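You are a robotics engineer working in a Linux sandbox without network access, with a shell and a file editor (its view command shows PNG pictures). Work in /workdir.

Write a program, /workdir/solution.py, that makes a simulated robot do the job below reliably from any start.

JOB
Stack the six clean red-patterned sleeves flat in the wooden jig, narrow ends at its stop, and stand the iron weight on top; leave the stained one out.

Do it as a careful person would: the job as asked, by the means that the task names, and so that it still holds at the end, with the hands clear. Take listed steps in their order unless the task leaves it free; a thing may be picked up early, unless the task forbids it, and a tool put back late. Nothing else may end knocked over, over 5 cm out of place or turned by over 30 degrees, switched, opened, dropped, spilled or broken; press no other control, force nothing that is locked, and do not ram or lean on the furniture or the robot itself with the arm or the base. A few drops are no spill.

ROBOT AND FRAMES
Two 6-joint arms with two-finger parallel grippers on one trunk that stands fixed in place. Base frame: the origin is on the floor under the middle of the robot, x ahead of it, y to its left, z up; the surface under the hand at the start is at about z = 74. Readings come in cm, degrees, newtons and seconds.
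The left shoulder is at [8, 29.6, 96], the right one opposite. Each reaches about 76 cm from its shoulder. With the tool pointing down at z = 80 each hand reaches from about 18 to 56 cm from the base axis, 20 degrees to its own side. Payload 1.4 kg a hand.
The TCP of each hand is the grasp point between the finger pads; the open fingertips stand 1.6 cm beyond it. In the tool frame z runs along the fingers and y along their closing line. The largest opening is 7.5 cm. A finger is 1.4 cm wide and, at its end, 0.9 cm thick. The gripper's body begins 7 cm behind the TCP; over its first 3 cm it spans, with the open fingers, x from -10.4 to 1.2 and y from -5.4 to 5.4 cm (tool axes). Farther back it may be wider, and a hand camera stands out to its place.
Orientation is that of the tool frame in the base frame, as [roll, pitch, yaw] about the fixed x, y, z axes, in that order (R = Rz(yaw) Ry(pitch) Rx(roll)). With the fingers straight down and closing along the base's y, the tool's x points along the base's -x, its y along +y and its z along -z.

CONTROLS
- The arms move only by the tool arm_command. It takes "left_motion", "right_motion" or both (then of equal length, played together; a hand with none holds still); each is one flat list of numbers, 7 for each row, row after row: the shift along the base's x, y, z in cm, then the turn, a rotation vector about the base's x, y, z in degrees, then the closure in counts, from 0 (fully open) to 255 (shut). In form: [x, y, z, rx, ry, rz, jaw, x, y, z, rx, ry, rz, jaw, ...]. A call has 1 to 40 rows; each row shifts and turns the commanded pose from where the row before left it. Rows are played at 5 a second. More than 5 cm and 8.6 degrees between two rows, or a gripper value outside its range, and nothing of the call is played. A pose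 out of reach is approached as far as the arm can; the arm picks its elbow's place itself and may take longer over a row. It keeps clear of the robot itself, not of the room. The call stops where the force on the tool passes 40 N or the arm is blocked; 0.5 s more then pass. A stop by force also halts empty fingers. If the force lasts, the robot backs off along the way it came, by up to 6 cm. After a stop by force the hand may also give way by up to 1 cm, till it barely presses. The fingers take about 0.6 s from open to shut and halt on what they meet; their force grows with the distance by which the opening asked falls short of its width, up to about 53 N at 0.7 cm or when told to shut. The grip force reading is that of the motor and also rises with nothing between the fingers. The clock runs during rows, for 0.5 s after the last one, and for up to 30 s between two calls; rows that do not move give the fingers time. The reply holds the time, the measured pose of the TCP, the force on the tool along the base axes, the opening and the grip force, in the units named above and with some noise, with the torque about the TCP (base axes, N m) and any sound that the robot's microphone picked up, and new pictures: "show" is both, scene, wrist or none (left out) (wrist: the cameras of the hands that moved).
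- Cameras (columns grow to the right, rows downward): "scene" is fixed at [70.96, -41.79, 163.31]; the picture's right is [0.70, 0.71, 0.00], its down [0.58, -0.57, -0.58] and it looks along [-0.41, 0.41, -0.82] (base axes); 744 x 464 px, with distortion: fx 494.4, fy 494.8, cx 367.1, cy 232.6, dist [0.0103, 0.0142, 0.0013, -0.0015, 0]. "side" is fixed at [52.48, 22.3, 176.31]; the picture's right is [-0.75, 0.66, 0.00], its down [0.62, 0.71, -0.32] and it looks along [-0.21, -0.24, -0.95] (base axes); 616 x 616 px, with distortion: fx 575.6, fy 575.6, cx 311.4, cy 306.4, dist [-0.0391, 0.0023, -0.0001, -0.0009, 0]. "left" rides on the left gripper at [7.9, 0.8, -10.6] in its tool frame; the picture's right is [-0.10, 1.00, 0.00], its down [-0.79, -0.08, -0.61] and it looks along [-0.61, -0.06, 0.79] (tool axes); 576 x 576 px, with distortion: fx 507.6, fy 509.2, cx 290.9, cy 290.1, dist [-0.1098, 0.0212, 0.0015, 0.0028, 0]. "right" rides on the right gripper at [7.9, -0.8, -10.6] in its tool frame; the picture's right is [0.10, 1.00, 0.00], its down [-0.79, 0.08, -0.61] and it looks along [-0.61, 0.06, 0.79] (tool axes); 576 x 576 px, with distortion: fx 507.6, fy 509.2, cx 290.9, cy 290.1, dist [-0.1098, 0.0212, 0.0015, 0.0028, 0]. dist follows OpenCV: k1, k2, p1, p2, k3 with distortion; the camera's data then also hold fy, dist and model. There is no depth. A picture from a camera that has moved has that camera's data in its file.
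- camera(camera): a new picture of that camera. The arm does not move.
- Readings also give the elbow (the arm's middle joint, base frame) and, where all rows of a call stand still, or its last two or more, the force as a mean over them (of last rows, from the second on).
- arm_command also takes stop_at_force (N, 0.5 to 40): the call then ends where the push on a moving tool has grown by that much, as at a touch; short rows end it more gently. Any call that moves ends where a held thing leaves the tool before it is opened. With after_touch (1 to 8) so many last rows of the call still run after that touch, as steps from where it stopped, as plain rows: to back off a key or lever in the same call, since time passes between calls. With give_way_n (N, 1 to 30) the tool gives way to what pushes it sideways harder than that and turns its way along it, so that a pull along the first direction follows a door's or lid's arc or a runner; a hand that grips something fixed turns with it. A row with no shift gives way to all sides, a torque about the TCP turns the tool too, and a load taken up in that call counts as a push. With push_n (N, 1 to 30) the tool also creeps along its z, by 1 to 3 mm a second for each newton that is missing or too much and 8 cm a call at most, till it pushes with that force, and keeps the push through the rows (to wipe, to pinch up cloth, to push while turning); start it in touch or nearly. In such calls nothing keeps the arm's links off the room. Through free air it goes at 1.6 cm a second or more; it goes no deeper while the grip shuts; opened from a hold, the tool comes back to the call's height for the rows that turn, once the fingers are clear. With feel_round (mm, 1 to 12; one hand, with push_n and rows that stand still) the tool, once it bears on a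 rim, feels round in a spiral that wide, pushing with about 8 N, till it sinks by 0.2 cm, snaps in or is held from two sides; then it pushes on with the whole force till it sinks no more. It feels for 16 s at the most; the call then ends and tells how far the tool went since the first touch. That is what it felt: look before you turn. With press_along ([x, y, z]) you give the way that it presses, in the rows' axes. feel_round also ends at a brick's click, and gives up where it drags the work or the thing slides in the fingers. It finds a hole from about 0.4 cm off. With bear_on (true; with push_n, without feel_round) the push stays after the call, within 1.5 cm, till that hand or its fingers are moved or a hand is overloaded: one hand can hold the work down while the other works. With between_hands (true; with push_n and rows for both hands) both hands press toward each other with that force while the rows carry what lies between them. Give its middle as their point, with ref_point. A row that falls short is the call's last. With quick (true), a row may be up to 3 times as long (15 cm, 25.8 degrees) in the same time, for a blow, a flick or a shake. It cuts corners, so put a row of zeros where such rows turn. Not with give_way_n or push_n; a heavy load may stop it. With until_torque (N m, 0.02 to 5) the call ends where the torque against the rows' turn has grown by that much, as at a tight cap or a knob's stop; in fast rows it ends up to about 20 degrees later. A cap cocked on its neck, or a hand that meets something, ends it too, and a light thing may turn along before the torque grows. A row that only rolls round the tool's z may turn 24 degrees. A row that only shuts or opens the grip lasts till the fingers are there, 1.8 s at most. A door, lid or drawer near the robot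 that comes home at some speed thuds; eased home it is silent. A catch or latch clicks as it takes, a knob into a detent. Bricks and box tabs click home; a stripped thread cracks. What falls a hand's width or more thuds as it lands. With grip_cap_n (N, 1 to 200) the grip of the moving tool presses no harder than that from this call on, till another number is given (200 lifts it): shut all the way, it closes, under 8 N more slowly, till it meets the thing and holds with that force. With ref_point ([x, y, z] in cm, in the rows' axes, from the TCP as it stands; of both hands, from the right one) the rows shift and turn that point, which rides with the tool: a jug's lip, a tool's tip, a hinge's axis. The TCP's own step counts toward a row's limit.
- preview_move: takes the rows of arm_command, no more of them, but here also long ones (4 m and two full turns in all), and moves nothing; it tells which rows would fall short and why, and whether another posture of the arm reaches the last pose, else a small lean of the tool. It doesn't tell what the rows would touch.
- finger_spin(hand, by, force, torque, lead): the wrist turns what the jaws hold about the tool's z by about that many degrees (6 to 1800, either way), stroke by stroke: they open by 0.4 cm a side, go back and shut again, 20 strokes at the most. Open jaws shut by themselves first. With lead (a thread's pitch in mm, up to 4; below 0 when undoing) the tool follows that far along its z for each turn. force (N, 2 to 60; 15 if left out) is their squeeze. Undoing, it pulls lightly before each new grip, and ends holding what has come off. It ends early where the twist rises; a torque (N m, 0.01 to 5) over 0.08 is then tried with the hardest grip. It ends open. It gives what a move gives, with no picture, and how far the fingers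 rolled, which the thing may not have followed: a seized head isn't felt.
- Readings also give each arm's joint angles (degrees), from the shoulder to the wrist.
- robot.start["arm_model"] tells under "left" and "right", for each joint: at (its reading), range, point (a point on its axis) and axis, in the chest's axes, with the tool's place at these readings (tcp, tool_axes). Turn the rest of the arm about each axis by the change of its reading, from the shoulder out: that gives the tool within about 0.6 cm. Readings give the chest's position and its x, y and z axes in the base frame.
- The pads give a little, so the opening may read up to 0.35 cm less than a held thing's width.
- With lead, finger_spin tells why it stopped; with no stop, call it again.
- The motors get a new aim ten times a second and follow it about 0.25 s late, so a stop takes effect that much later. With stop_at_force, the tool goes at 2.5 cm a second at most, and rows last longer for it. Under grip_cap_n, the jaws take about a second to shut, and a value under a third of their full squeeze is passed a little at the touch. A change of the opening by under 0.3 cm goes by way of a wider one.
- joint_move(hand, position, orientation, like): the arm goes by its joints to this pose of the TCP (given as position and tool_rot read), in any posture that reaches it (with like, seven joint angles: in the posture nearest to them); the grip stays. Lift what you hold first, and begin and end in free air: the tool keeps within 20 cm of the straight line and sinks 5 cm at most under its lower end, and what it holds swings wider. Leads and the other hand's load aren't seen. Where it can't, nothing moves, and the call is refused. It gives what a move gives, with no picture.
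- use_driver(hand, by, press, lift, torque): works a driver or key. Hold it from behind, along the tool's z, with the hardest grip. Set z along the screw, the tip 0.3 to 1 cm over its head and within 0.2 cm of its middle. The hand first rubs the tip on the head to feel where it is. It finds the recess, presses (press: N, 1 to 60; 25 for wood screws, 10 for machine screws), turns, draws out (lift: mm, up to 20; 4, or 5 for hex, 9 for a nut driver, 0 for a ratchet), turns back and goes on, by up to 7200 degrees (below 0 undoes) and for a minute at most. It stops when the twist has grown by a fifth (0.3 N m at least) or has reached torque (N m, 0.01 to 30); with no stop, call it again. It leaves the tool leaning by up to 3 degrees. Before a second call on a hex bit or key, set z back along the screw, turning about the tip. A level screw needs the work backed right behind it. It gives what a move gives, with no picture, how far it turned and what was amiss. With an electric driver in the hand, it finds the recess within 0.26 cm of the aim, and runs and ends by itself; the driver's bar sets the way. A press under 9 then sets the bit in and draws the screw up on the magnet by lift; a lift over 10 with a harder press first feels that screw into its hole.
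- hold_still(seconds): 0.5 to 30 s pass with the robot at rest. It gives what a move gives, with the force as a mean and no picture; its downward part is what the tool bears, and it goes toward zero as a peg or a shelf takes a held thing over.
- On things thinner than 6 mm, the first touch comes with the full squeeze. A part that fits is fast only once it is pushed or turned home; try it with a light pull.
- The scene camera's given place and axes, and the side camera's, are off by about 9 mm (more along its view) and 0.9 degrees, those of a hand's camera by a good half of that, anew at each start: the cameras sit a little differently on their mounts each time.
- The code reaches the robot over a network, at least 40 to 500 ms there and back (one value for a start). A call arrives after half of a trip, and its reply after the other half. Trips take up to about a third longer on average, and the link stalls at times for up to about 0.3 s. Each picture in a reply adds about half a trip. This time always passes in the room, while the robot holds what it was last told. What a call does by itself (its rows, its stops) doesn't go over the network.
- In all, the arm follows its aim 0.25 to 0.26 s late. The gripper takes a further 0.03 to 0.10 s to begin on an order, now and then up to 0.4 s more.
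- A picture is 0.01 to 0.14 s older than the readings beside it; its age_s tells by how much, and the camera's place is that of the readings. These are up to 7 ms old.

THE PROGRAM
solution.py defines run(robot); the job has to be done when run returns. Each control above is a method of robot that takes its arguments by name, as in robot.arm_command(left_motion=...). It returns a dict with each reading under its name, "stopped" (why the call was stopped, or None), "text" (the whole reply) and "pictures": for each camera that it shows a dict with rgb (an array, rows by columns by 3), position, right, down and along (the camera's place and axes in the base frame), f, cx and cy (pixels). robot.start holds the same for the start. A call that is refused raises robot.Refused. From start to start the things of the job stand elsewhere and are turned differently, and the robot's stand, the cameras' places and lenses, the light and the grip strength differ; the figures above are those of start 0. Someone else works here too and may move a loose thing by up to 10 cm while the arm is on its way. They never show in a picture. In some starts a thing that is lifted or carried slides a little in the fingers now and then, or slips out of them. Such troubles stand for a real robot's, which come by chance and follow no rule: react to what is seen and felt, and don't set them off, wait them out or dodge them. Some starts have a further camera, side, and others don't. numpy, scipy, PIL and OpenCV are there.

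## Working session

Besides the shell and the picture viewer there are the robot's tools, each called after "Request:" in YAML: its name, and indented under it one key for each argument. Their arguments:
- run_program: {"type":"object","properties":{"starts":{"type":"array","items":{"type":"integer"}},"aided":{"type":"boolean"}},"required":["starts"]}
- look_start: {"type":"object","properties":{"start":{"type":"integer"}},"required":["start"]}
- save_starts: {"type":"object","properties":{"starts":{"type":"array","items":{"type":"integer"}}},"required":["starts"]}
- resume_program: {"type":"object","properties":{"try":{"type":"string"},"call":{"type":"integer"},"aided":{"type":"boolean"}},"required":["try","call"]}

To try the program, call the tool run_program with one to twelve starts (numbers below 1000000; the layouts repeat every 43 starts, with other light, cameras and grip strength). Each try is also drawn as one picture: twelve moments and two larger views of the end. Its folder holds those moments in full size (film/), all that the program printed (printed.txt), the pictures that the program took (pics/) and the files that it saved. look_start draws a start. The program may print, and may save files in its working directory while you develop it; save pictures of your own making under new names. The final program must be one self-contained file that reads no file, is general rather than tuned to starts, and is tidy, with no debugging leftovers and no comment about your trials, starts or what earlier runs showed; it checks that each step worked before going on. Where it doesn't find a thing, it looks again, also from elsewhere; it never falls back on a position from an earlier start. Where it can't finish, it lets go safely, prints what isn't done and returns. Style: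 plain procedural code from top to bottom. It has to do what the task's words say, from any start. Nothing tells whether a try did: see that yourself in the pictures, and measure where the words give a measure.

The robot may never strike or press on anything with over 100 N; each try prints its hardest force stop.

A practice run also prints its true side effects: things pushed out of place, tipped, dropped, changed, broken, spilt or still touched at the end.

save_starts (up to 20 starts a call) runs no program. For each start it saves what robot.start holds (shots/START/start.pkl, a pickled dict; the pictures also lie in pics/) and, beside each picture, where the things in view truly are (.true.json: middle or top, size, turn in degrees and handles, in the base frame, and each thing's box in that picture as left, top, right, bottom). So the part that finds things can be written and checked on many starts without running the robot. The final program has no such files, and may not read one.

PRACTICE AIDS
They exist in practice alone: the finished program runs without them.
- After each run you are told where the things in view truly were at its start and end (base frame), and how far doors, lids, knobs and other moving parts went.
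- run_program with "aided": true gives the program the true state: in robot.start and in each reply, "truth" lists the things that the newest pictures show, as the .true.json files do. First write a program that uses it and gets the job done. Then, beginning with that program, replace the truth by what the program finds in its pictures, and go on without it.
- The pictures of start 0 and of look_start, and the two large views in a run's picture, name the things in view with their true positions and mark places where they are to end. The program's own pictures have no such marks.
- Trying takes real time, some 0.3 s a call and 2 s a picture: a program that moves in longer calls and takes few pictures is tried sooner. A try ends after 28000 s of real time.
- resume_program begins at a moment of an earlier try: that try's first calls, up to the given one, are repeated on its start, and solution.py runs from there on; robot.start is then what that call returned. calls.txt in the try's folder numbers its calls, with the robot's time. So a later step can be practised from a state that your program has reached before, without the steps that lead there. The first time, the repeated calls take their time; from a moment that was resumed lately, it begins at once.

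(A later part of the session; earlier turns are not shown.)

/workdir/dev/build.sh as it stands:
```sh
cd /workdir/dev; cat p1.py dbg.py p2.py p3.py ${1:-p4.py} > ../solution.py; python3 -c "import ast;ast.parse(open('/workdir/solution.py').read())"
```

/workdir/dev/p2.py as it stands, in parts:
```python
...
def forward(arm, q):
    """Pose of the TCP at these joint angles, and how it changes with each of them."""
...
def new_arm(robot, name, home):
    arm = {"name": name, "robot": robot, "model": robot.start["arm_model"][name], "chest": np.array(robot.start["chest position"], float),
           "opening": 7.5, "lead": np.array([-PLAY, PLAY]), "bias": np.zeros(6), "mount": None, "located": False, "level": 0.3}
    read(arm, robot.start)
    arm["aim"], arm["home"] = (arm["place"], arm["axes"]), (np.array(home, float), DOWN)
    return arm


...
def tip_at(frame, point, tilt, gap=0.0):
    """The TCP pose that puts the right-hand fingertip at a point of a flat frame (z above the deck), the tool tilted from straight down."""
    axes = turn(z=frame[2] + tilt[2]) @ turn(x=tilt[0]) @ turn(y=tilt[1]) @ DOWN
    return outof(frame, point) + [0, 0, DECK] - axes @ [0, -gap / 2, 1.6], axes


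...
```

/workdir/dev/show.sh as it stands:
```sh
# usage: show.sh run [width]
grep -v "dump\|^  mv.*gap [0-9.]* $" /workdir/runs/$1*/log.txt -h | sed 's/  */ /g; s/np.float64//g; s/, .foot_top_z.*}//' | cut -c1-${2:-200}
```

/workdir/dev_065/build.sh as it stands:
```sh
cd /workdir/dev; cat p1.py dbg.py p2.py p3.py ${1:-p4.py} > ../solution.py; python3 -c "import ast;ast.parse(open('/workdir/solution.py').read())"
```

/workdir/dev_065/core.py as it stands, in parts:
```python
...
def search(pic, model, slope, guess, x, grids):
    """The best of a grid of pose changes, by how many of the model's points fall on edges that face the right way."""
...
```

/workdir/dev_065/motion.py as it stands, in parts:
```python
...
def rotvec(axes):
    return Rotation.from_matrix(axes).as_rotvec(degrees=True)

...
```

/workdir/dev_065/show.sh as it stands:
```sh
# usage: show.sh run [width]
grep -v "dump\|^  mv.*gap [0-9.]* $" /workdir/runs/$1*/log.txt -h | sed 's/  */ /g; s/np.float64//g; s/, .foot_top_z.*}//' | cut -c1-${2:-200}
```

```bash
cd /workdir; ls runs | grep '^070'; for s in 55 63; do echo == $s; grep -v dump runs/070_start$s/log.txt | tail -32; tail -5 runs/070_start$s/printed.txt; done
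```

```text
070_start101
070_start46
070_start51
070_start55
070_start58
070_start59
070_start63
070_start72
070_start89
070_start94
== 55
  mv r t 358.0 err [-0.26 -0.17 -0.31] [-0.19  0.39 -0.21] F [ 3.8  3.2 -4.7] gap 3.37 
   slid [-0.28 -1.38  0.14]
  mv r t 359.5 err [-0.02 -0.09 -0.14] [-0.03  0.37 -0.39] F [-3.7 -3.8  2.2] gap 3.37 
   slid [-0.04 -0.5   0.16]
  mv r t 360.8 err [-0.02 -0.1  -0.08] [-0.26  0.02 -0.05] F [-4.6 -4.5  2.7] gap 3.37 
   slid [-0.03  0.29  0.12]
  mv r t 362.2 err [0.11 0.   0.04] [-0.02 -0.01  0.29] F [-3.5 -3.3  3. ] gap 3.37 
   slid [0.11 1.5  0.21]
  mv r t 364.5 err [-0.23 -0.16 -0.43] [-1.09  0.42  0.35] F [0.8 1.4 3.7] gap 3.37 
   shut 15.61 [15.54 -2.09  1.84] 0.15
  mv r t 368.4 err [0.47 0.18 0.43] [ 0.62 -1.8   0.02] F [ 3.4  2.6 -1.7] gap 0.15 
  mv r t 369.8 err [ 0.33 -0.08 -0.05] [-0.87 -0.58 -1.17] F [-0.2  0.8 -3.9] gap 0.15 
  mv r t 371.2 err [ 0.52 -0.09 -0.19] [-1.18 -0.49 -1.26] F [-4.1  2.6  1.4] gap 0.15 
  mv r t 372.7 err [ 0.85 -0.17 -0.42] [-1.79 -0.73 -0.83] F [-2.6  3.1  1.6] gap 0.15 
  mv r t 375.4 err [ 0.23 -0.11 -0.05] [-0.09 -0.93 -0.15] F [ 2.5 -5.  -3.2] gap 0.15 
  mv r t 376.9 err [ 0.23 -0.14 -0.13] [-0.17 -0.78 -0.1 ] F [ 2.1 -3.9 -4.4] gap 0.15 
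  mv r t 381.0 err [0.22 0.04 0.09] [-0.1  -0.41  0.16] F [-0.4  0.4 -4.3] gap 2.06 
   cam [ 0.  0. -0.] [-0.14  0.05 -0.05  0.02 -0.12 -0.26] 90 0.87
   cam [ 0.  0. -0.] [-0.14  0.05 -0.05  0.01 -0.13 -0.26] 90 0.87
   cam [ 2.  -0.5  4. ] [-0.38  0.24 -0.08  1.27  2.99 -0.83] 100 0.97
  mv r t 383.9 err [ 0.37 -0.05  0.09] [-0.27 -0.78  0.04] F [ 1.  -4.5 -0.6] gap 7.5 
   cam [ 0.  0. -0.] [-2.03  0.18 -1.05 -0.96 -3.66 -4.33] 345 0.86
     seen [10 16 15 16]
   faults [0.09 0.01 0.02 0.01] [0.35 0.35 0.35 0.35 0.25 0.25 0.35 0.35 0.25]
  mv r t 385.1 err [ 1.83  0.21 -1.59] [ -5.68 -21.26 -18.5 ] F [ 0.6 -2.7 -3. ] gap 7.5 
   RESYNC 2.43 ["right hand out of reach, approached as far as the arm can: row 1 (row 1: the arm would meet the robot's body; short by 1.9 cm and 0.0 degrees)"]
  mv r t 386.0 err [ 1.77  0.26 -4.58] [ -5.55 -21.08 -18.5 ] F [ 0.8 -3.3 -2.4] gap 7.5 
   RESYNC 4.91 ["right hand out of reach, approached as far as the arm can: row 1 (row 1: the arm would meet the robot's body; short by 3.1 cm and 2.0 degrees)"]
  mv r t 386.9 err [ 1.77  0.26 -8.57] [ -5.53 -21.08 -18.41] F [ 0.4 -2.7 -2.7] gap 7.5 
   RESYNC 8.75 ["right hand out of reach, approached as far as the arm can: row 1 (row 1: the arm would meet the robot's body; short by 3.6 cm and 2.0 degrees)"]
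  mv r t 387.9 err [ -2.34  17.12 -13.43] [ 38.78 -11.04 -15.83] F [ 0.9 -2.5 -2.2] gap 7.5 
   RESYNC 21.88 ["right hand out of reach, approached as far as the arm can: row 1 (row 1: the arm would meet the robot's body; short by 1.7 cm and 1.0 degrees)"]
Not done: stacking the clean sleeves and standing the weight on them, because the jig is not recognised.
== 63
  mv r t 332.6 err [0.06 0.   0.16] [ 0.18  0.02 -0.24] F [-3.8 -4.9  2.6] gap 3.37 
   slid [ 0.06 -0.39  0.39]
  mv r t 333.8 err [-0.03 -0.15 -0.06] [ 0.02  0.13 -0.28] F [-4.6 -5.2  2.7] gap 3.37 
   slid [-0.04  0.25  0.08]
  mv r t 335.2 err [0.09 0.14 0.13] [ 0.28 -0.08  0.08] F [-3.2 -5.2  2.6] gap 3.37 
   slid [0.09 1.65 0.24]
  mv r t 337.6 err [-0.04  0.02 -0.15] [-0.49  0.12  0.19] F [0.2 1.1 2.2] gap 3.37 
   shut 15.59 [15.58 -2.09  1.36] 0.1
  mv r t 340.9 err [0.28 0.24 0.61] [ 0.82 -1.16 -0.07] F [ 2.8  4.5 -1.3] gap 0.1 
  mv r t 342.3 err [ 0.52 -0.01  0.07] [-0.19 -0.67 -1.59] F [ 4.7  2.4 -4.2] gap 0.1 
  mv r t 343.7 err [ 0.6  -0.18 -0.45] [-1.22  0.27 -1.52] F [-5.8  0.8  1.1] gap 0.1 
  mv r t 345.1 err [ 0.71 -0.34 -0.43] [-1.55 -0.07 -1.38] F [-3.3  2.8  2.6] gap 0.1 
  mv r t 347.8 err [0.22 0.1  0.05] [ 0.12 -0.77  0.45] F [ 1.9 -3.4 -3. ] gap 0.1 
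  mv r t 349.2 err [-0.07  0.1   0.03] [ 0.19 -0.25  0.1 ] F [ 3.1 -3.6 -3.5] gap 0.1 
  mv r t 353.2 err [0.17 0.03 0.17] [-0.3   0.02  0.41] F [ 0.   2.  -2.8] gap 2.01 
   cam [ 0.  0. -0.] [-0.06  0.04 -0.04  0.09 -0.01 -0.09] 97 0.9
   cam [-0.3  0.  -0. ] [ 0.13  0.07 -0.04  0.01 -0.19 -0.31] 96 0.89
   cam [ 2.5 -0.5  4. ] [-0.74  0.17 -0.04  1.44  3.37 -0.66] 99 0.92
  mv r t 356.0 err [ 0.13 -0.11 -0.01] [ 0.51 -0.73  0.08] F [ 3.6 -3.8 -0.3] gap 7.45 
   cam [ 0.  0. -0.] [-2.   -0.22 -1.6  -0.72 -2.61 -3.  ] 353 0.84
   cam [-1.5 -1.5 -0. ] [-0.51  1.3  -1.61 -0.77 -2.67 -3.06] 354 0.85
   cam [-1.5 -2.  -0. ] [-0.52  1.83 -1.63 -0.83 -2.76 -3.14] 364 0.87
     seen [16 16 16 16]
   faults [0.03 0.   0.02 0.01] [0.15 0.15 0.15 0.15 0.15 0.15 0.25 0.15 0.15]
  mv r t 357.5 err [ 1.54 -0.29 -2.53] [ -4.57 -19.47 -17.33] F [ 3.4 -4.9 -1.5] gap 7.45 
   RESYNC 2.97 ["right hand out of reach, approached as far as the arm can: row 1 (row 1: the arm would meet the robot's body; short by 3.1 cm and 1.0 degrees)"]
  mv r t 358.4 err [ 1.53 -0.28 -5.53] [ -4.58 -19.47 -17.33] F [ 3.4 -4.5 -2.7] gap 7.45 
   RESYNC 5.74 ["right hand out of reach, approached as far as the arm can: row 1 (row 1: the arm would meet the robot's body; short by 3.5 cm and 3.0 degrees)"]
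  mv r t 359.2 err [ 1.53 -0.28 -9.54] [ -4.56 -19.48 -17.23] F [ 3.3 -4.  -1.7] gap 7.45 
   RESYNC 9.66 ["right hand out of reach, approached as far as the arm can: row 1 (row 1: the arm would meet the robot's body; short by 3.2 cm and 3.0 degrees)"]
  mv r t 360.1 err [ -2.82  21.1  -14.4 ] [ 39.78  -9.24 -15.66] F [ 3.3 -4.8 -0.9] gap 7.45 
   RESYNC 25.7 ["right hand out of reach, approached as far as the arm can: row 1 (row 1: the arm would meet the robot's body; short by 2.2 cm and 3.0 degrees)"]
Not done: stacking the clean sleeves and standing the weight on them, because the jig is not recognised.
```

```bash
cd /workdir; python3 dev/snags.py 70 | tail -30; python3 dev/dragstat.py 70 | tail -40; cat dev/sum.sh; cat dev/brief.sh
```

```text
119
l 112 touch [ 6.455 11.4   15.36  18.078] Fz [ 4.175  9.9   11.9   13.289] Fxy [ 4.99201852  6.69659965  8.40885943 10.83020206]
r 7 touch [ 7.93  10.8   14.28  16.548] Fz [0.76 4.   8.5  9.31] Fxy [5.88777775 6.10081962 6.93989774 6.98691437]
070_start51 l touch 7.3 Fz 6.0 Fxy 10.9 lift -2.8 drag [-1.63 -6.3 -8.47] [18.38 -1.48 0. ] (0, -8, (-52.6622046704628))
070_start55 l touch 5.5 Fz 6.4 Fxy 10.4 lift -2.4 drag [-0.4 -7.78 0.47] [11.59 -1.5 0. ] (0, -8, (-55.05039108824929))
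070_start72 l touch 6.6 Fz 6.1 Fxy 27.3 lift -12.5 drag [-0.28 -7.37 0.34] [11.65 -1.5 0. ] (0, -8, (-55.55338670985056))
112
dist n | touchF  level(min,mean,max) k | Fz depth | yerr sd | dyaw mean sd max | xerr mean sd
20 26 40 | 13.0 (-0.75 -0.10 0.96) k 15.4 | Fz 8.8 sd 1.9 depth 0.63 | -0.14 0.35 | 0.7 1.8 4.8 | -0.11 0.35
26 29 28 | 11.9 (-0.60 0.16 1.25) k 12.5 | Fz 8.1 sd 1.7 depth 0.75 | -0.10 0.48 | 0.3 1.6 4.3 | -0.24 0.64
29 32 14 | 12.0 (-0.37 0.17 1.17) k 10.8 | Fz 7.3 sd 2.6 depth 0.89 | -0.05 0.49 | 0.4 2.1 4.4 | -0.17 0.42
32 36 14 | 8.0 (-0.35 -0.04 0.32) k 9.1 | Fz 6.1 sd 2.0 depth 0.98 | -0.41 0.68 | 1.5 3.3 10.8 | 0.04 0.43
36 40 9 | 7.3 (-0.30 -0.03 0.58) k 7.3 | Fz 6.4 sd 2.1 depth 1.19 | 0.12 0.81 | -1.6 3.9 10.9 | 0.32 0.36
40 45 7 | 6.3 (-0.41 -0.24 -0.09) k 6.4 | Fz 5.3 sd 0.9 depth 1.23 | 0.39 0.99 | -0.5 4.8 8.9 | 0.24 0.42
for r in "$@"; do echo "== $r"; sh /workdir/dev/show.sh $r 200 | awk '/^SLEEVE/{printf "\nS%s:", $2} /^ drag/{printf " D"} /^ shut/{printf " shut%s", $NF} /^ faults/{printf " chk"} /on stop/{printf " stop%.2f", $3} /tucked/{printf " TUCK"} /RESYNC/{printf " RESYNC"} /HOOKED/{printf " HOOKED"} /JAM/{printf " JAM"} /stopped/{printf " STOPPED"} /scene weight/{printf "\nW:"} /^ knob/{printf " knob"} /nolook/{printf " nolook"}  END{print ""}'; sh /workdir/dev/show.sh $r 220 | grep "TRUE end"; cat /workdir/runs/$r*/printed.txt | head -5; done
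sh /workdir/dev/show.sh $1 190 | grep -vE " cam |slid|touch|HELD before| seen|sleeve [0-9]" | awk '/short/{printf "%s", substr($0,7); s=1; next} {if(s)print ""; s=0; print}' | cut -c1-${2:-200}
```

```bash
cd /workdir; tail -8 runs/070_start55/calls.txt | cut -c1-400; ls runs/070_start55 | head -80 | tr '\n' ' '
```

```text
209 376.9 s arm_command
210 378.8 s arm_command
211 381.0 s arm_command
212 383.9 s arm_command
213 385.1 s arm_command
214 386.0 s arm_command
215 386.9 s arm_command
216 387.9 s arm_command
calls.txt d01.pkl d02.pkl d03.pkl d04.pkl d05.pkl d06.pkl d07.pkl d08.pkl d09.pkl d10.pkl d11.pkl d12.pkl d13.pkl d14.pkl d15.pkl d16.pkl d17.pkl d18.pkl d19.pkl d20.pkl d21.pkl d22.pkl d23.pkl d24.pkl d25.pkl d26.pkl d27.pkl d28.pkl d29.pkl d30.pkl d31.pkl d32.pkl d33.pkl d34.pkl d35.pkl d36.pkl d37.pkl d38.pkl d39.pkl film film.png log.txt pics printed.txt solution.py v01_sleeve0.jpg v02_nolook.jpg v03_check.jpg v04_stop.jpg v05_sleeve1.jpg v06_check.jpg v07_stop.jpg v08_sleeve2.jpg v09_sleeve2.jpg v10_sleeve2.jpg v11_sleeve2.jpg v12_sleeve3.jpg v13_nolook.jpg v14_check.jpg v15_stop.jpg v16_sleeve4.jpg v17_nolook.jpg v18_check.jpg v19_stop.jpg v20_sleeve5.jpg v21_sleeve5.jpg v22_sleeve5.jpg v23_sleeve5.jpg v24_sleeve5.jpg v25_sleeve5.jpg v26_check.jpg v27_check.jpg v28_stop.jpg v29_sleeve6.jpg v30_sleeve6.jpg v31_sleeve6.jpg v32_sleeve6.jpg v33_sleeve6.jpg v34_check.jpg # notes (dev only)
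```

```bash
cd /workdir; sh dev/sum.sh 070_start46 070_start72 070_start94 | cut -c1-250; grep -v dump runs/070_start46/log.txt | grep -n -B14 -A10 stopped | cut -c1-220 | head -60
```

```text
== 070_start46

S0: RESYNC STOPPED shut0.15 chk stop0.00
S1: shut0.15 chk stop0.00
S2: D D
S3: shut0.16 chk stop0.00
S4: D D shut0.18 chk stop0.00
S5: D D D D shut0.14 chk stop0.00
S6: D D D D shut0.15 chk D chk stop0.00 D D
W: knob knob
W:
== 070_start72

S0: shut0.18 chk stop0.00
S1: shut0.15 chk D chk stop0.00
S2: D D HOOKED D
S3: shut0.12 chk stop0.00
S4: shut0.17 chk stop0.00
S5: D D D shut0.17 chk stop0.00
S6: D D D shut0.16 chk stop0.00 D D
W: knob knob
W: knob knob STOPPED RESYNC STOPPED
W: knob knob
W:
== 070_start94

S0: shut0.16 chk stop0.00
S1: shut0.14 chk stop0.00
S2: D D D
S3: shut0.15 chk stop0.00
S4: shut0.16 chk stop0.00
S5: D D D shut0.15 chk D chk stop0.00
S6: D D D shut0.17 chk stop0.00 D D
W: knob knob
W: knob knob
W:
10-   cam [ 0.  0. -0.] [-0.33 -0.36  0.24  0.07 -0.7  -0.2 ] 114 0.99
11-   sleeve 0 [-0.28 16.56 -0.98] [-0.01 -0.02 -0.01  0.1  -0.05 -0.02] 128 [0.98 0.99] blot 0.0
12-  mv r t 20.1 err [0.03 0.16 0.02] [ 0.19 -0.13 -0.3 ] F [-3.2 -4.3  2.7] gap 3.47 
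13-  mv r t 22.0 err [-0.43 -0.21  0.84] [ 1.08  1.6  -0.  ] F [-3.5 -5.5 15.3] gap 3.47 
14-   touch [-0.5  -0.16 -0.59] -1.4
15-  mv r t 23.5 err [-0.23 -0.11 -0.26] [-0.05  0.91 -0.27] F [ 2.1  1.9 -4.1] gap 3.47 
16-   slid [-0.27 -1.31  0.19]
17-  mv r t 24.9 err [0.32 0.16 0.09] [ 0.02 -0.5  -0.13] F [-4.8 -3.6  3. ] gap 3.47 
18-   slid [ 0.34 -0.25  0.39]
19-  mv r t 26.4 err [-0.04 -0.14 -0.06] [-0.12  0.07 -0.3 ] F [-3.7 -3.9  2.3] gap 3.47 
20-   slid [-0.05  0.25  0.14]
21-  mv r t 28.0 err [-0.03 -0.07  0.11] [ 0.16 -0.26  0.07] F [-3.5 -3.5  2.4] gap 3.47 
22-   slid [-0.02  1.43  0.28]
23-  mv r t 30.5 err [-0.61 -0.61 -0.44] [-1.04  1.35  0.16] F [ 1.  -0.5  3.8] gap 3.47 
24:   RESYNC 0.61 ['stopped in row 1 (right hand): the force on the tool passed its limit at 40 N (the readings are from after the stop); the commanded pose is now the measured one']
25-   shut 15.45 [15.34 -2.49  1.71] 0.15
26-  mv r t 33.8 err [0.18 0.33 0.49] [ 0.77 -1.37  0.37] F [-1.7  0.2 -3.3] gap 0.15 
27-  mv r t 35.3 err [-0.05 -0.11 -0.07] [-0.58  0.23 -0.2 ] F [-5.3  1.2  1.5] gap 0.15 
28-  mv r t 36.8 err [-0.01  0.01 -0.33] [-1.08  0.22 -0.73] F [-4.9  2.1  1.5] gap 0.15 
29-  mv r t 39.6 err [-0.52  0.09  0.11] [0.52 0.48 0.47] F [ 0.4 -1.7  3.1] gap 0.15 
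30-  mv r t 41.1 err [ 0.1  -0.03  0.14] [ 0.04 -1.06  0.18] F [ 2.1 -2.7 -4. ] gap 0.15 
31-  mv r t 45.2 err [0.03 0.13 0.04] [ 0.17 -0.21  0.23] F [ 0.9  1.8 -4.1] gap 1.98 
32-   cam [ 0.  0. -0.] [ 0.07  0.26 -0.26  0.25 -0.6  -0.14] 105 0.97
33-  mv r t 48.1 err [ 0.04  0.06 -0.11] [-0.46  0.03 -0.16] F [ 5.1 -2.7 -0.5] gap 7.46 
34-   cam [ 0.  0. -0.] [-0.79 -0.85  0.25  0.38  0.31  0.71] 300 0.95
```

```bash
cd /workdir; grep -v dump runs/070_start72/log.txt | awk '/scene weight/{p=1} p' | cut -c1-260
```

```text
   scene weight [ 55.4  -29.51  74.  ] 0.8217200905140873 [36.1 -5.5 74. ]
   plan right 15 3 [ 55.4  -29.51  74.  ] [ 0.54 12.42]
  mv r t 421.1 err [-0.13 -0.26 -0.17] [-0.45  0.38 -0.5 ] F [ 0.6 -1.8  2.9] gap 7.45 
   cam [ 0.  0. -0.] [-0.07  0.35  0.18 -0.04  1.27  0.38] 296 0.89
  mv r t 423.6 err [ 0.32 -0.38  0.04] [ 0.02 -1.39 -0.02] F [-7.4  0.2 -1.8] gap 7.45 
  mv r t 425.2 err [ 0.02 -0.07  0.13] [ 0.09 -0.18 -0.09] F [-3.5 -0.7  1.1] gap 7.45 
   knob [0.  0.7 0. ] 0.88 [-0.13  0.83 -0.67] 0.98
   plan right 15 3 [ 55.27 -28.68  74.  ] [ 1.51 12.42]
  mv r t 427.4 err [0.35 0.01 0.42] [ 0.03 -0.78  0.12] F [-3.5 -1.5  2.2] gap 7.45 
   knob [ 2.1 -1.4  0. ] 0.11 [ 4.96 -0.49  1.35] 0.52
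  mv r t 431.3 err [0.24 0.09 0.06] [-0.38 -0.54 -0.64] F [-0.7 -0.1 -1.2] gap 7.45 
   scene weight [ 63.8  -29.51  74.  ] 0.7979854828682897 [44.5 -5.5 74. ]
   plan right 33 3 [ 63.8  -29.51  74.  ] [ 0.46 48.42]
  mv r t 434.8 err [0.14 0.12 0.33] [-0.13 -0.84  0.62] F [ 4.1 -2.4  1.7] gap 7.45 
   cam [ 0.  0. -0.] [-0.   -0.14  0.04  0.25 -0.58 -0.14] 637 1.0
  mv r t 437.8 err [-0.19 -0.19 -0.26] [-0.21  0.46  0.17] F [-10.2  -1.5  -1.5] gap 7.45 
  mv r t 439.2 err [-0.14 -0.08 -0.41] [-0.13  1.07  0.02] F [ 0.7 -1.7  1.6] gap 7.45 
   knob [0.  0.7 0. ] 0.78 [ 0.06  0.6  -0.24] 0.98
   plan right 33 3 [ 63.86 -28.92  74.  ] [ 1.05 48.42]
  mv r t 441.7 err [ 0.17 -0.05  0.41] [ 0.1  -0.52 -0.26] F [-9.5 -0.7  1.4] gap 7.45 
   knob [0. 0. 0.] 0.74 [-0.21 -0.1   0.37] 0.98
  mv r t 443.4 err [-0.04 -0.01  0.12] [-0.03  0.17  0.19] F [-12.3  -0.4   0.9] gap 7.45 
  mv r t 444.9 err [ 0.04 -0.14  0.03] [-0.25 -0.24 -0.18] F [-10.9   0.5   1.4] gap 7.45 
  mv r t 448.9 err [-1.51 -0.   -3.66] [-0.1   5.2   0.05] F [-2.4 -0.1 -7.2] gap 2.68 
  mv r t 451.6 err [21.53 -1.39  1.86] [  1.81  -3.32 -47.46] F [-7.6  0.2 -0.1] gap 0.02 stopped in row 11 (right hand): the held thing left the tool; the commanded pose is now the measured one
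   RESYNC 21.66 ['stopped in row 11 (right hand): the held thing left the tool; the commanded pose is now the measured one']
  mv r t 462.1 err [ 0.83 -0.46  0.52] [-0.68 -3.65 -0.27] F [ 5.4  1.8 -1.2] gap 0.02 
  mv r t 463.1 err [ 0.05 -0.16 -0.03] [-0.2  -0.07  0.18] F [-0.3  2.3  2.1] gap 0.02 
  mv r t 467.4 err [ 0.13 -0.23 -0.2 ] [-0.94 -0.6   0.36] F [-1.   2.5 -4.2] gap 5.99 
  mv r t 470.2 err [ 0.32 -0.5  -0.85] [0.16 0.79 0.47] F [-4.   2.4 -2.8] gap 5.99 
   scene weight [ 59.6  -28.11  74.  ] 0.7873388786594231 [40.3 -4.1 74. ]
   plan right 25 3 [ 59.6  -28.11  74.  ] [ 2.   36.42]
  mv r t 473.3 err [-0.24 -0.24 -0.7 ] [0.03 1.03 0.03] F [ 4.9 -1.6  1. ] gap 7.46 
   cam [ 0.  0. -0.] [ 0.08 -0.05  0.06 -0.1   0.31  0.38] 405 0.94
  mv r t 476.0 err [ 0.61 -0.07 -0.21] [-0.1  -0.2   0.82] F [-7.5  0.6 -1.8] gap 7.46 
  mv r t 477.4 err [-0.44  0.17 -0.93] [ 0.02  2.43 -0.3 ] F [0.2 0.1 2.5] gap 7.46 
   knob [-0.7  0.   0. ] 0.79 [ 0.23  0.03 -0.4 ] 0.98
   plan right 25 3 [ 59.83 -28.08  74.  ] [ 2.02 36.42]
  mv r t 479.7 err [0.71 0.1  0.88] [ 0.69 -1.16  0.24] F [-9.4  1.3  0.2] gap 7.46 
   knob [0. 0. 0.] 0.83 [-0.06 -0.29  0.33] 0.98
  mv r t 481.5 err [ 0.13 -0.06 -0.02] [-0.17 -0.3  -0.04] F [-10.6   0.2   1.5] gap 7.46 
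  mv r t 482.7 err [0.03 0.06 0.08] [ 0.28 -0.08  0.17] F [-10.8  -0.6   2. ] gap 7.46 
  mv r t 486.8 err [-1.3  -0.03 -2.03] [-0.19  4.1  -0.  ] F [-2.5 -0.2 -8.3] gap 2.69 
  mv r t 491.6 err [-0.82 -0.45 -0.34] [-0.71 -0.63 -0.68] F [ 4.8  0.1 -4.6] gap 2.69 
  mv r t 492.8 err [ 0.04 -0.08 -0.44] [-0.53  0.5  -0.12] F [-5.5 -1.8 -3.2] gap 2.69 
  mv r t 494.1 err [ 0.13 -0.01  0.07] [ 0.25  0.21 -0.  ] F [-0.8  1.9 -0.1] gap 2.69 
  mv r t 495.1 err [0.08 0.05 0.07] [-0.03 -0.32  0.15] F [-1.  -0.7 -1.5] gap 2.69 
  mv r t 496.1 err [0.1 0.  0.2] [ 0.01 -0.38 -0.03] F [-0.2  0.8 -1.3] gap 2.69 
  mv r t 497.1 err [0.09 0.01 0.13] [-0.02 -0.37 -0.02] F [-1.7  0.4 -1. ] gap 2.69 
  mv r t 498.2 err [0.11 0.04 0.18] [ 0.02 -0.43  0.19] F [-2.4 -0.3 -2. ] gap 2.69 
  mv r t 499.2 err [0.07 0.02 0.11] [ 0.01 -0.28  0.13] F [-2.9  0.  -1.4] gap 2.69 
  mv r t 500.2 err [0.24 0.04 0.3 ] [ 0.   -0.75  0.12] F [-5.5 -0.6  1.1] gap 2.69 
  mv r t 501.3 err [0.53 0.09 0.52] [ 0.13 -1.24  0.06] F [-5.8 -0.5  4.7] gap 2.69 
  mv r t 502.4 err [ 0.   -0.02 -0.01] [-0. -0. -0.] F [-5.3 -0.6  5.4] gap 2.69 
  mv r t 507.2 err [ 0.16 -0.38 -0.31] [-0.57 -0.18  0.61] F [-1.   1.5 -2.8] gap 5.99 
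  mv r t 509.7 err [ 0.64 -0.31 -0.97] [-0.15  0.79  0.08] F [-4.3  2.3 -1.7] gap 5.99 
   scene weight [ 33.5  -24.21  75.8 ] 0.9177948250990273 [14.2 -0.2 75.8]
```

```bash
cd /workdir; grep -v dump runs/070_start94/log.txt | awk '/scene weight/{p=1} p' | cut -c1-260; python3 - <<'E'
from PIL import Image
for s in (72,94):
    im=Image.open(f'/workdir/runs/070_start{s}/film.png'); print(im.size)
E
```

```text
   scene weight [ 62.27 -15.82  74.  ] 0.8490400120836656 [43.1  3.6 74. ]
   plan right 33 3 [ 62.27 -15.82  74.  ] [14.14 45.4 ]
  mv r t 428.9 err [0.08 0.22 0.11] [ 0.28  0.16 -0.13] F [ 0.7 -0.9  3. ] gap 7.45 
   cam [ 0.  0. -0.] [ 0.05 -0.23 -0.18  0.39  1.23  0.75] 472 0.99
  mv r t 431.9 err [ 0.35 -0.22  0.32] [-0.16 -1.53  0.78] F [-7.4 -2.6 -1.2] gap 7.45 
  mv r t 433.6 err [ 0.28 -0.31  0.27] [-0.41 -0.62 -0.22] F [-0.1 -0.1  3.1] gap 7.45 
   knob [-0.7 -1.4  0. ] 0.77 [ 1.37 -0.94 -1.56] 0.96
   plan right 33 3 [ 63.64 -16.76  74.  ] [12.93 45.4 ]
  mv r t 436.3 err [-0.16  0.14  0.16] [0.36 0.09 0.39] F [-10.7  -3.3   1.1] gap 7.45 
   knob [-2.1 -1.4  0. ] 0.0 [ 4.87 -2.34 -1.77] 0.0
  mv r t 441.1 err [ 0.39 -0.05  0.16] [-0.1  -0.7  -0.95] F [ 0.5  0.6 -3.3] gap 7.45 
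   scene weight [ 66.47 -23.52  74.  ] 0.8873050214059615 [47.3 -4.1 74. ]
   plan right 40 3 [ 66.47 -23.52  74.  ] [ 6.11 45.4 ]
  mv r t 444.7 err [-0.17 -0.26 -0.3 ] [-0.26  1.06 -0.41] F [-0.5 -0.5  3.4] gap 7.45 
   cam [ 0.  0. -0.] [ 0.06  0.03 -0.02 -0.02  0.    0.07] 563 0.98
  mv r t 447.9 err [0.14 0.43 0.12] [ 0.29 -0.77  1.06] F [-9.  -1.6 -1.6] gap 7.45 
  mv r t 449.6 err [ 0.07  0.01 -0.21] [ 0.03  0.13 -0.07] F [0.4 0.9 2.4] gap 7.45 
   knob [-1.4 -2.1  0. ] 0.85 [ 1.04 -2.06 -1.76] 0.96
   plan right 40 3 [ 67.51 -25.59  74.  ] [ 4.1 45.4]
  mv r t 452.4 err [-0.04  0.02  0.22] [-0.09 -0.29  0.21] F [-10.2  -1.9   1.3] gap 7.45 
   knob [ 0.  -0.7  0. ] 0.67 [-0.24 -0.1   0.29] 0.96
  mv r t 454.2 err [0.18 0.13 0.24] [ 0.05 -0.08  0.04] F [-12.8  -0.7   1.3] gap 7.45 
  mv r t 455.5 err [ 0.04  0.01 -0.  ] [-0.04  0.12 -0.03] F [-12.5  -1.3   1.6] gap 7.45 
  mv r t 459.8 err [-1.9  -0.03 -3.81] [-0.29  5.59  0.16] F [-0.3 -0.5 -8.4] gap 2.7 
  mv r t 465.5 err [-0.35 -0.34  0.21] [-0.51 -0.22 -0.72] F [ 4.6  2.  -5.1] gap 2.7 
  mv r t 466.9 err [-0.69 -0.17 -0.44] [-0.82  1.3  -0.03] F [-0.3  0.4  0.6] gap 2.7 
  mv r t 468.2 err [-0.11  0.06 -0.05] [0.04 0.45 0.17] F [-0.5  0.5  0.2] gap 2.7 
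  mv r t 469.3 err [0.02 0.07 0.09] [ 0.31 -0.22  0.16] F [-0.1 -0.5  0.4] gap 2.7 
  mv r t 470.4 err [-0.06 -0.05  0.1 ] [-0.   -0.01 -0.05] F [-6.6 -0.4 -3.7] gap 2.7 
  mv r t 471.4 err [ 0.19 -0.    0.12] [ 0.01 -0.47 -0.05] F [-4.7 -0.1 -1.7] gap 2.7 
  mv r t 472.5 err [0.11 0.07 0.1 ] [ 0.08 -0.31  0.01] F [-4.7 -0.6 -2.9] gap 2.7 
  mv r t 473.6 err [ 0.02 -0.09 -0.05] [ 0.14  0.24 -0.26] F [-4.4  0.5 -1.6] gap 2.7 
  mv r t 474.7 err [0.23 0.09 0.13] [-0.01 -0.64  0.05] F [ 0.8 -1.9 -0.6] gap 2.7 
  mv r t 475.7 err [0.29 0.01 0.22] [ 0.23 -0.75 -0.16] F [-2.9 -0.6  0.8] gap 2.7 
  mv r t 476.8 err [0.37 0.21 0.43] [ 0.44 -1.16  0.16] F [-4.8 -3.3  3.8] gap 2.68 
  mv r t 477.8 err [0.6  0.1  0.64] [ 0.45 -1.62 -0.14] F [-7.1 -1.4  5.4] gap 2.7 
  mv r t 478.9 err [-0.04  0.1  -0.01] [-0.   0.   0.2] F [-4.9 -1.7  3.3] gap 2.7 
  mv r t 483.9 err [0.19 0.17 0.39] [ 0.2  -0.7  -0.07] F [-0.7  1.7 -3.9] gap 6.01 
  mv r t 486.5 err [ 0.46 -0.26 -0.38] [ 0.18 -0.76  0.33] F [-4.3  1.8 -1.5] gap 6.01 
   scene weight [ 31.87 -19.82  75.8 ] 0.9763871523633831 [12.7 -0.4 75.8]
(1280, 1000)
(1280, 1000)
```

```bash
cd /workdir
cat > dev/p4_probe.py <<'E'


def run(robot):
    right = new_arm(robot, "right", (27, -45, 98))
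    place, axes = forward(right, right["motors"])[:2]
    for jy in (-24.7, -19.7, -14.7, -9.7):
        for tilt, h in (((40, 0, -14), 9), ((40, 0, -14), 13), ((40, 0, -14), 17), ((40, 22, -14), 10), ((40, 22, -14), 13), ((40, 22, -14), 17), ((40, 8, -14), 9)):
            lo, hi = -6.0, 12.0
            for _ in range(6):
                x = (lo + hi) / 2
                p, a = tip_at(np.array([19.7, jy, 0]), (x, -3, h), tilt)
                p0, _ = tip_at(np.array([19.7, jy, 0]), (14, -3, h), tilt)
                rows = [*(p0 - place), *rotvec(a @ axes.T), 0, *(p - p0), 0, 0, 0, 0]
                text = robot.preview_move(right_motion=[float(v) for v in rows])["text"]
                bad = "short" in text
                lo, hi = (x, hi) if bad else (lo, x)
                if bad: last = text
            cam = p + a @ [7.9, -0.8, -10.6]
            print(jy, tilt, h, round(hi, 1), cam.round(1), last[:200].replace("\n", " "))
E
sh dev/build.sh p4_probe.py
```

```text
(no output)
```

Request:
run_program:
  starts: [55]

```text
start 55: the program ran to its end; ended at 23 s after 168 calls; force stops 0; side effects: none; picture: runs/071_start55/film.png
truly, at the start (base frame, cm): red-patterned sleeve middle [33.4, 34.2, 75.0]; red-patterned sleeve middle [33.7, 26.9, 75.0]; red-patterned sleeve middle [34.0, 20.1, 75.0]; red-patterned sleeve middle [33.4, 12.9, 75.0]; red-patterned sleeve middle [34.0, -1.1, 75.0]; red-patterned sleeve middle [33.4, -8.2, 75.0]; round iron weight middle [59.0, -15.3, 76.3], turned -180.0 degrees; red locking key middle [23.5, -42.0, 75.0], turned -83.0 degrees; red locking key middle [31.5, -42.0, 75.0], turned -98.0 degrees; steel printing frame middle [26.0, -59.5, 74.9], turned -90.0 degrees; spit picture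 block middle [42.8, -46.5, 75.2], turned -2.0 degrees; stained red-patterned sleeve middle [33.7, 6.1, 75.0]; letter a block middle [42.8, -40.0, 75.2], turned -87.0 degrees; letter r block middle [42.8, -53.0, 75.2], turned -96.0 degrees; letter o block middle [50.5, -45.6, 75.2], turned -85.0 degrees; letter m block middle [50.5, -40.0, 75.2], turned -94.0 degrees
truly, at the end (base frame, cm): red-patterned sleeve middle [33.4, 34.2, 75.0]; red-patterned sleeve middle [33.7, 26.9, 75.0]; red-patterned sleeve middle [34.0, 20.1, 75.0]; red-patterned sleeve middle [33.4, 12.9, 75.0]; red-patterned sleeve middle [34.0, -1.1, 75.0]; red-patterned sleeve middle [33.4, -8.2, 75.0]; round iron weight middle [59.0, -15.3, 76.3], turned -180.0 degrees; red locking key middle [23.5, -42.0, 75.0], turned -83.0 degrees; red locking key middle [31.5, -42.0, 75.0], turned -98.0 degrees; steel printing frame middle [26.0, -59.5, 74.9], turned -90.0 degrees; spit picture block middle [42.8, -46.5, 75.2], turned -2.0 degrees; stained red-patterned sleeve middle [33.7, 6.1, 75.0]; letter a block middle [42.8, -40.0, 75.2], turned -87.0 degrees; letter r block middle [42.8, -53.0, 75.2], turned -96.0 degrees; letter o block middle [50.5, -45.6, 75.2], turned -85.0 degrees; letter m block middle [50.5, -40.0, 75.2], turned -94.0 degrees
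 0.0 degrees; no clear posture reaches the last pose from here; it does with the tool turned by [-14.
-14.7 (40, 22, -14) 13 -0.4 [ 14.  -26.5  98.4] right hand would fall short: row 2 (row 2: the arm would meet the robot's body; short by 0.3 cm and 0.0 degrees; no clear posture reaches the last pose from here; it does with the tool turned by [-14.
-14.7 (40, 22, -14) 17 -2.3 [ 12.3 -26.5 102.4] right hand would fall short: row 2 (row 2: the arm would meet the robot's body; short by 0.4 cm and 0.0 degrees; no clear posture reaches the last pose from here; it does with the tool turned by [-14.
-14.7 (40, 8, -14) 9 1.9 [ 13.2 -25.   93.6] right hand would fall short: row 2 (row 2: the arm would meet the robot's body; short by 0.4 cm and 0.0 degrees; no clear posture reaches the last pose from here; it does with the tool turned by [-15.
-9.7 (40, 0, -14) 9 -0.4 [  9.3 -19.   92.8] right hand would fall short: row 2 (row 2: the arm would meet the robot's body; short by 0.5 cm and 0.0 degrees; no clear posture reaches the last pose from here; it does with the tool turned by [-15.
-9.7 (40, 0, -14) 13 -1.8 [  8.2 -19.   96.8] right hand would fall short: row 2 (row 2: the arm would meet the robot's body; short by 0.5 cm and 0.0 degrees; no clear posture reaches the last pose from here; it does with the tool turned by [-29.
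-9.7 (40, 0, -14) 17 -5.7 [  4.3 -19.  100.8] right hand would fall short: row 2 (row 2: the arm would meet the robot's body; short by 0.5 cm and 0.0 degrees; no clear posture reaches the last pose from here; it does with the tool turned by [-29.
-9.7 (40, 22, -14) 10 -2.1 [ 12.3 -21.5  95.4] right hand would fall short: row 2 (row 2: the arm would meet the robot's body; short by 0.5 cm and 0.0 degrees; no clear posture reaches the last pose from here)
-9.7 (40, 22, -14) 13 -2.1 [ 12.3 -21.5  98.4] right hand would fall short: row 2 (row 2: the arm would meet the robot's body; short by 0.5 cm and 0.0 degrees; no clear posture reaches the last pose from here; it does with the tool turned by [-29.
-9.7 (40, 22, -14) 17 -5.7 [  8.9 -21.5 102.4] right hand would fall short: row 2 (row 2: the arm would meet the robot's body; short by 0.5 cm and 0.0 degrees; no clear posture reaches the last pose from here; it does with the tool turned by [-29.
-9.7 (40, 8, -14) 9 -1.5 [  9.8 -20.   93.6] right hand would fall short: row 2 (row 2: the arm would meet the robot's body; short by 0.5 cm and 0.0 degrees; no clear posture reaches the last pose from here)
```

```bash
cd /workdir; cut -c1-120 runs/071_start55/printed.txt
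```

```text
-24.7 (40, 0, -14) 9 3.3 [ 13.3 -34.   92.8] right hand would fall short: row 2 (row 2: the arm would meet the robot's b
-24.7 (40, 0, -14) 13 3.6 [ 13.3 -34.   96.8] right hand would fall short: row 2 (row 2: the arm would meet the robot's 
-24.7 (40, 0, -14) 17 2.2 [ 12.1 -34.  100.8] right hand would fall short: row 2 (row 2: the arm would meet the robot's 
-24.7 (40, 22, -14) 10 -2.1 [ 12.3 -36.5  95.4] right hand would fall short: row 2 (row 2: the arm would meet the robot'
-24.7 (40, 22, -14) 13 -2.1 [ 12.3 -36.5  98.4] right hand would fall short: row 2 (row 2: the arm would meet the robot'
-24.7 (40, 22, -14) 17 -5.7 [  8.9 -36.5 102.4] right hand would fall short: row 2 (row 2: the arm would meet the robot'
-24.7 (40, 8, -14) 9 0.2 [ 11.5 -35.   93.6] right hand would fall short: row 2 (row 2: the arm would meet the robot's b
-19.7 (40, 0, -14) 9 4.7 [ 14.4 -29.   92.8] right hand would fall short: row 2 (row 2: the arm would meet the robot's b
-19.7 (40, 0, -14) 13 5.0 [ 15.  -29.   96.8] right hand would fall short: row 2 (row 2: the arm would meet the robot's 
-19.7 (40, 0, -14) 17 3.6 [ 13.3 -29.  100.8] right hand would fall short: row 2 (row 2: the arm would meet the robot's 
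-19.7 (40, 22, -14) 10 -0.1 [ 14.6 -31.5  95.4] right hand would fall short: row 2 (row 2: the arm would meet the robot'
-19.7 (40, 22, -14) 13 -0.1 [ 14.6 -31.5  98.4] right hand would fall short: row 2 (row 2: the arm would meet the robot'
-19.7 (40, 22, -14) 17 -2.1 [ 12.3 -31.5 102.4] right hand would fall short: row 2 (row 2: the arm would meet the robot'
-19.7 (40, 8, -14) 9 3.3 [ 14.8 -30.   93.6] right hand would fall short: row 2 (row 2: the arm would meet the robot's b
-14.7 (40, 0, -14) 9 2.2 [ 12.1 -24.   92.8] right hand would fall short: row 2 (row 2: the arm would meet the robot's b
-14.7 (40, 0, -14) 13 1.9 [ 11.6 -24.   96.8] right hand would fall short: row 2 (row 2: the arm would meet the robot's 
-14.7 (40, 0, -14) 17 -4.6 [  5.4 -24.  100.8] right hand would fall short: row 2 (row 2: the arm would meet the robot's
-14.7 (40, 22, -14) 10 -0.4 [ 14.  -26.5  95.4] right hand would fall short: row 2 (row 2: the arm would meet the robot'
-14.7 (40, 22, -14) 13 -0.4 [ 14.  -26.5  98.4] right hand would fall short: row 2 (row 2: the arm would meet the robot'
-14.7 (40, 22, -14) 17 -2.3 [ 12.3 -26.5 102.4] right hand would fall short: row 2 (row 2: the arm would meet the robot'
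-14.7 (40, 8, -14) 9 1.9 [ 13.2 -25.   93.6] right hand would fall short: row 2 (row 2: the arm would meet the robot's b
-9.7 (40, 0, -14) 9 -0.4 [  9.3 -19.   92.8] right hand would fall short: row 2 (row 2: the arm would meet the robot's b
-9.7 (40, 0, -14) 13 -1.8 [  8.2 -19.   96.8] right hand would fall short: row 2 (row 2: the arm would meet the robot's 
-9.7 (40, 0, -14) 17 -5.7 [  4.3 -19.  100.8] right hand would fall short: row 2 (row 2: the arm would meet the robot's 
-9.7 (40, 22, -14) 10 -2.1 [ 12.3 -21.5  95.4] right hand would fall short: row 2 (row 2: the arm would meet the robot's
-9.7 (40, 22, -14) 13 -2.1 [ 12.3 -21.5  98.4] right hand would fall short: row 2 (row 2: the arm would meet the robot's
-9.7 (40, 22, -14) 17 -5.7 [  8.9 -21.5 102.4] right hand would fall short: row 2 (row 2: the arm would meet the robot's
-9.7 (40, 8, -14) 9 -1.5 [  9.8 -20.   93.6] right hand would fall short: row 2 (row 2: the arm would meet the robot's b
```

```bash
cd /workdir; python3 - <<'E'
import glob,re
import numpy as np
rows=[]
for f in sorted(glob.glob('runs/06[5-9]_*/log.txt')+glob.glob('runs/070_*/log.txt')):
    L=[l for l in open(f) if 'dump' not in l]
    for i,l in enumerate(L):
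        m=re.search(r'mv r .* gap (\S+)',l)
        if m and 1.8<float(m.group(1))<2.2 and i+1<len(L) and L[i+1].startswith('   cam') and i>12:
            v=[float(x) for x in re.findall(r'-?\d+\.?\d*',L[i+1])]
            # next look
            j=i+1
            while L[j].startswith('   cam'): j+=1
            n=j-i-1
            rows.append(v[3:]+[n])
r=np.array(rows); print(len(r))
np.set_printoptions(precision=2,suppress=True,linewidth=200)
print('share pct',np.percentile(r[:,7],[0,2,5,10,25,50]))
print('count pct',np.percentile(r[:,6],[0,2,5,10,25,50]))
print('abs change pct', np.percentile(np.abs(r[:,:6]),[50,90,99,100],axis=0))
print(r[r[:,7]<0.88])
E
```

```text
130
share pct [0.53 0.69 0.77 0.81 0.87 0.9 ]
count pct [ 66.    77.74  80.45  84.9   90.   100.  ]
abs change pct [[0.13 0.07 0.1  0.29 0.2  0.19]
 [0.47 0.33 0.5  1.21 0.62 0.53]
 [0.89 0.45 1.15 3.14 2.72 2.98]
 [1.63 0.55 1.3  3.96 3.14 3.57]]
[[ -0.14  -0.12   0.11   0.02   0.43   0.24  98.     0.84   3.  ]
 [ -0.15  -0.13   0.11  -0.14   0.29   0.17 101.     0.81   3.  ]
 [ -0.06  -0.06  -0.     0.2    0.57   0.38 105.     0.86   3.  ]
 [ -0.24  -0.02   0.03  -0.09  -0.04   0.09  83.     0.84   3.  ]
 [ -0.71   0.35  -0.48   1.25   0.2    0.28  89.     0.82   3.  ]
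 [ -0.69   0.35  -0.5    1.26   0.25   0.32  87.     0.81   3.  ]
 [ -0.57   0.33  -0.52   1.46   0.44   0.43  86.     0.82   3.  ]
 [  0.42   0.3   -0.36   0.96  -0.47   0.07  76.     0.77   2.  ]
 [ -0.29  -0.25   0.28   0.03   0.51   0.46 131.     0.8    3.  ]
 [ -0.24   0.55  -1.04   3.96   3.14   3.57  85.     0.53   3.  ]
 [ -0.21   0.38  -0.84   3.25   2.79   3.06  98.     0.6    3.  ]
 [ -0.96   0.12  -0.17   0.6   -0.04   0.18  96.     0.71   3.  ]
 [ -0.1    0.41  -0.77   2.88   2.54   2.77 101.     0.73   3.  ]
 [ -0.57   0.07   0.05  -0.54  -0.83  -0.71  93.     0.85   3.  ]
 [ -0.16   0.06  -0.08   0.2    0.08   0.03  97.     0.87   3.  ]
 [ -1.63   0.23   0.78   0.39  -1.6   -2.46  92.     0.77   3.  ]
 [ -0.3   -0.27   1.3    0.22   0.39  -0.92  84.     0.82   3.  ]
 [ -0.35  -0.21   1.2    0.35   0.26  -0.82  88.     0.82   3.  ]
 [  0.51   0.19  -0.21   0.77  -0.12   0.07 110.     0.83   3.  ]
 [ -0.06  -0.04   0.07  -0.13   0.24   0.19 133.     0.86   3.  ]
 [ -0.32  -0.05   0.08  -0.48  -0.18  -0.19  89.     0.87   3.  ]
 [ -0.31  -0.02   0.05  -0.33  -0.18  -0.19  85.     0.86   3.  ]
 [ -0.29  -0.     0.03   0.     0.08   0.03  83.     0.87   3.  ]
 [ -0.33  -0.     0.08   0.    -0.11  -0.1   80.     0.82   3.  ]
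 [ -0.5    0.11  -0.08   0.06  -0.26  -0.37  90.     0.8    3.  ]
 [ -0.29   0.36  -0.56   1.77   1.26   1.38  92.     0.82   3.  ]
 [ -0.49   0.44  -0.64   1.86   1.09   1.22  90.     0.78   3.  ]
 [ -0.09  -0.07   0.07  -0.02   0.18   0.12 106.     0.86   3.  ]
 [ -0.14   0.05  -0.05   0.02  -0.12  -0.26  90.     0.87   3.  ]
 [ -0.51   0.4   -0.6    1.64   0.53   0.54  83.     0.67   3.  ]
 [ -0.01   0.02  -0.06   0.19  -0.01   0.08  82.     0.81   3.  ]
 [  0.15   0.12  -0.18   0.63   0.2    0.38 106.     0.75   3.  ]
 [ -0.09  -0.08   0.11  -0.26   0.11   0.07  96.     0.87   3.  ]
 [ -0.11  -0.1    0.17  -0.47   0.02   0.02 108.     0.86   3.  ]
 [ -0.15  -0.11   0.17  -0.58  -0.06  -0.26 107.     0.86   3.  ]
 [ -0.15  -0.13   0.21  -0.57  -0.06  -0.15 111.     0.83   3.  ]
 [ -0.13  -0.09   0.18  -0.53  -0.05  -0.17 107.     0.85   3.  ]]
```

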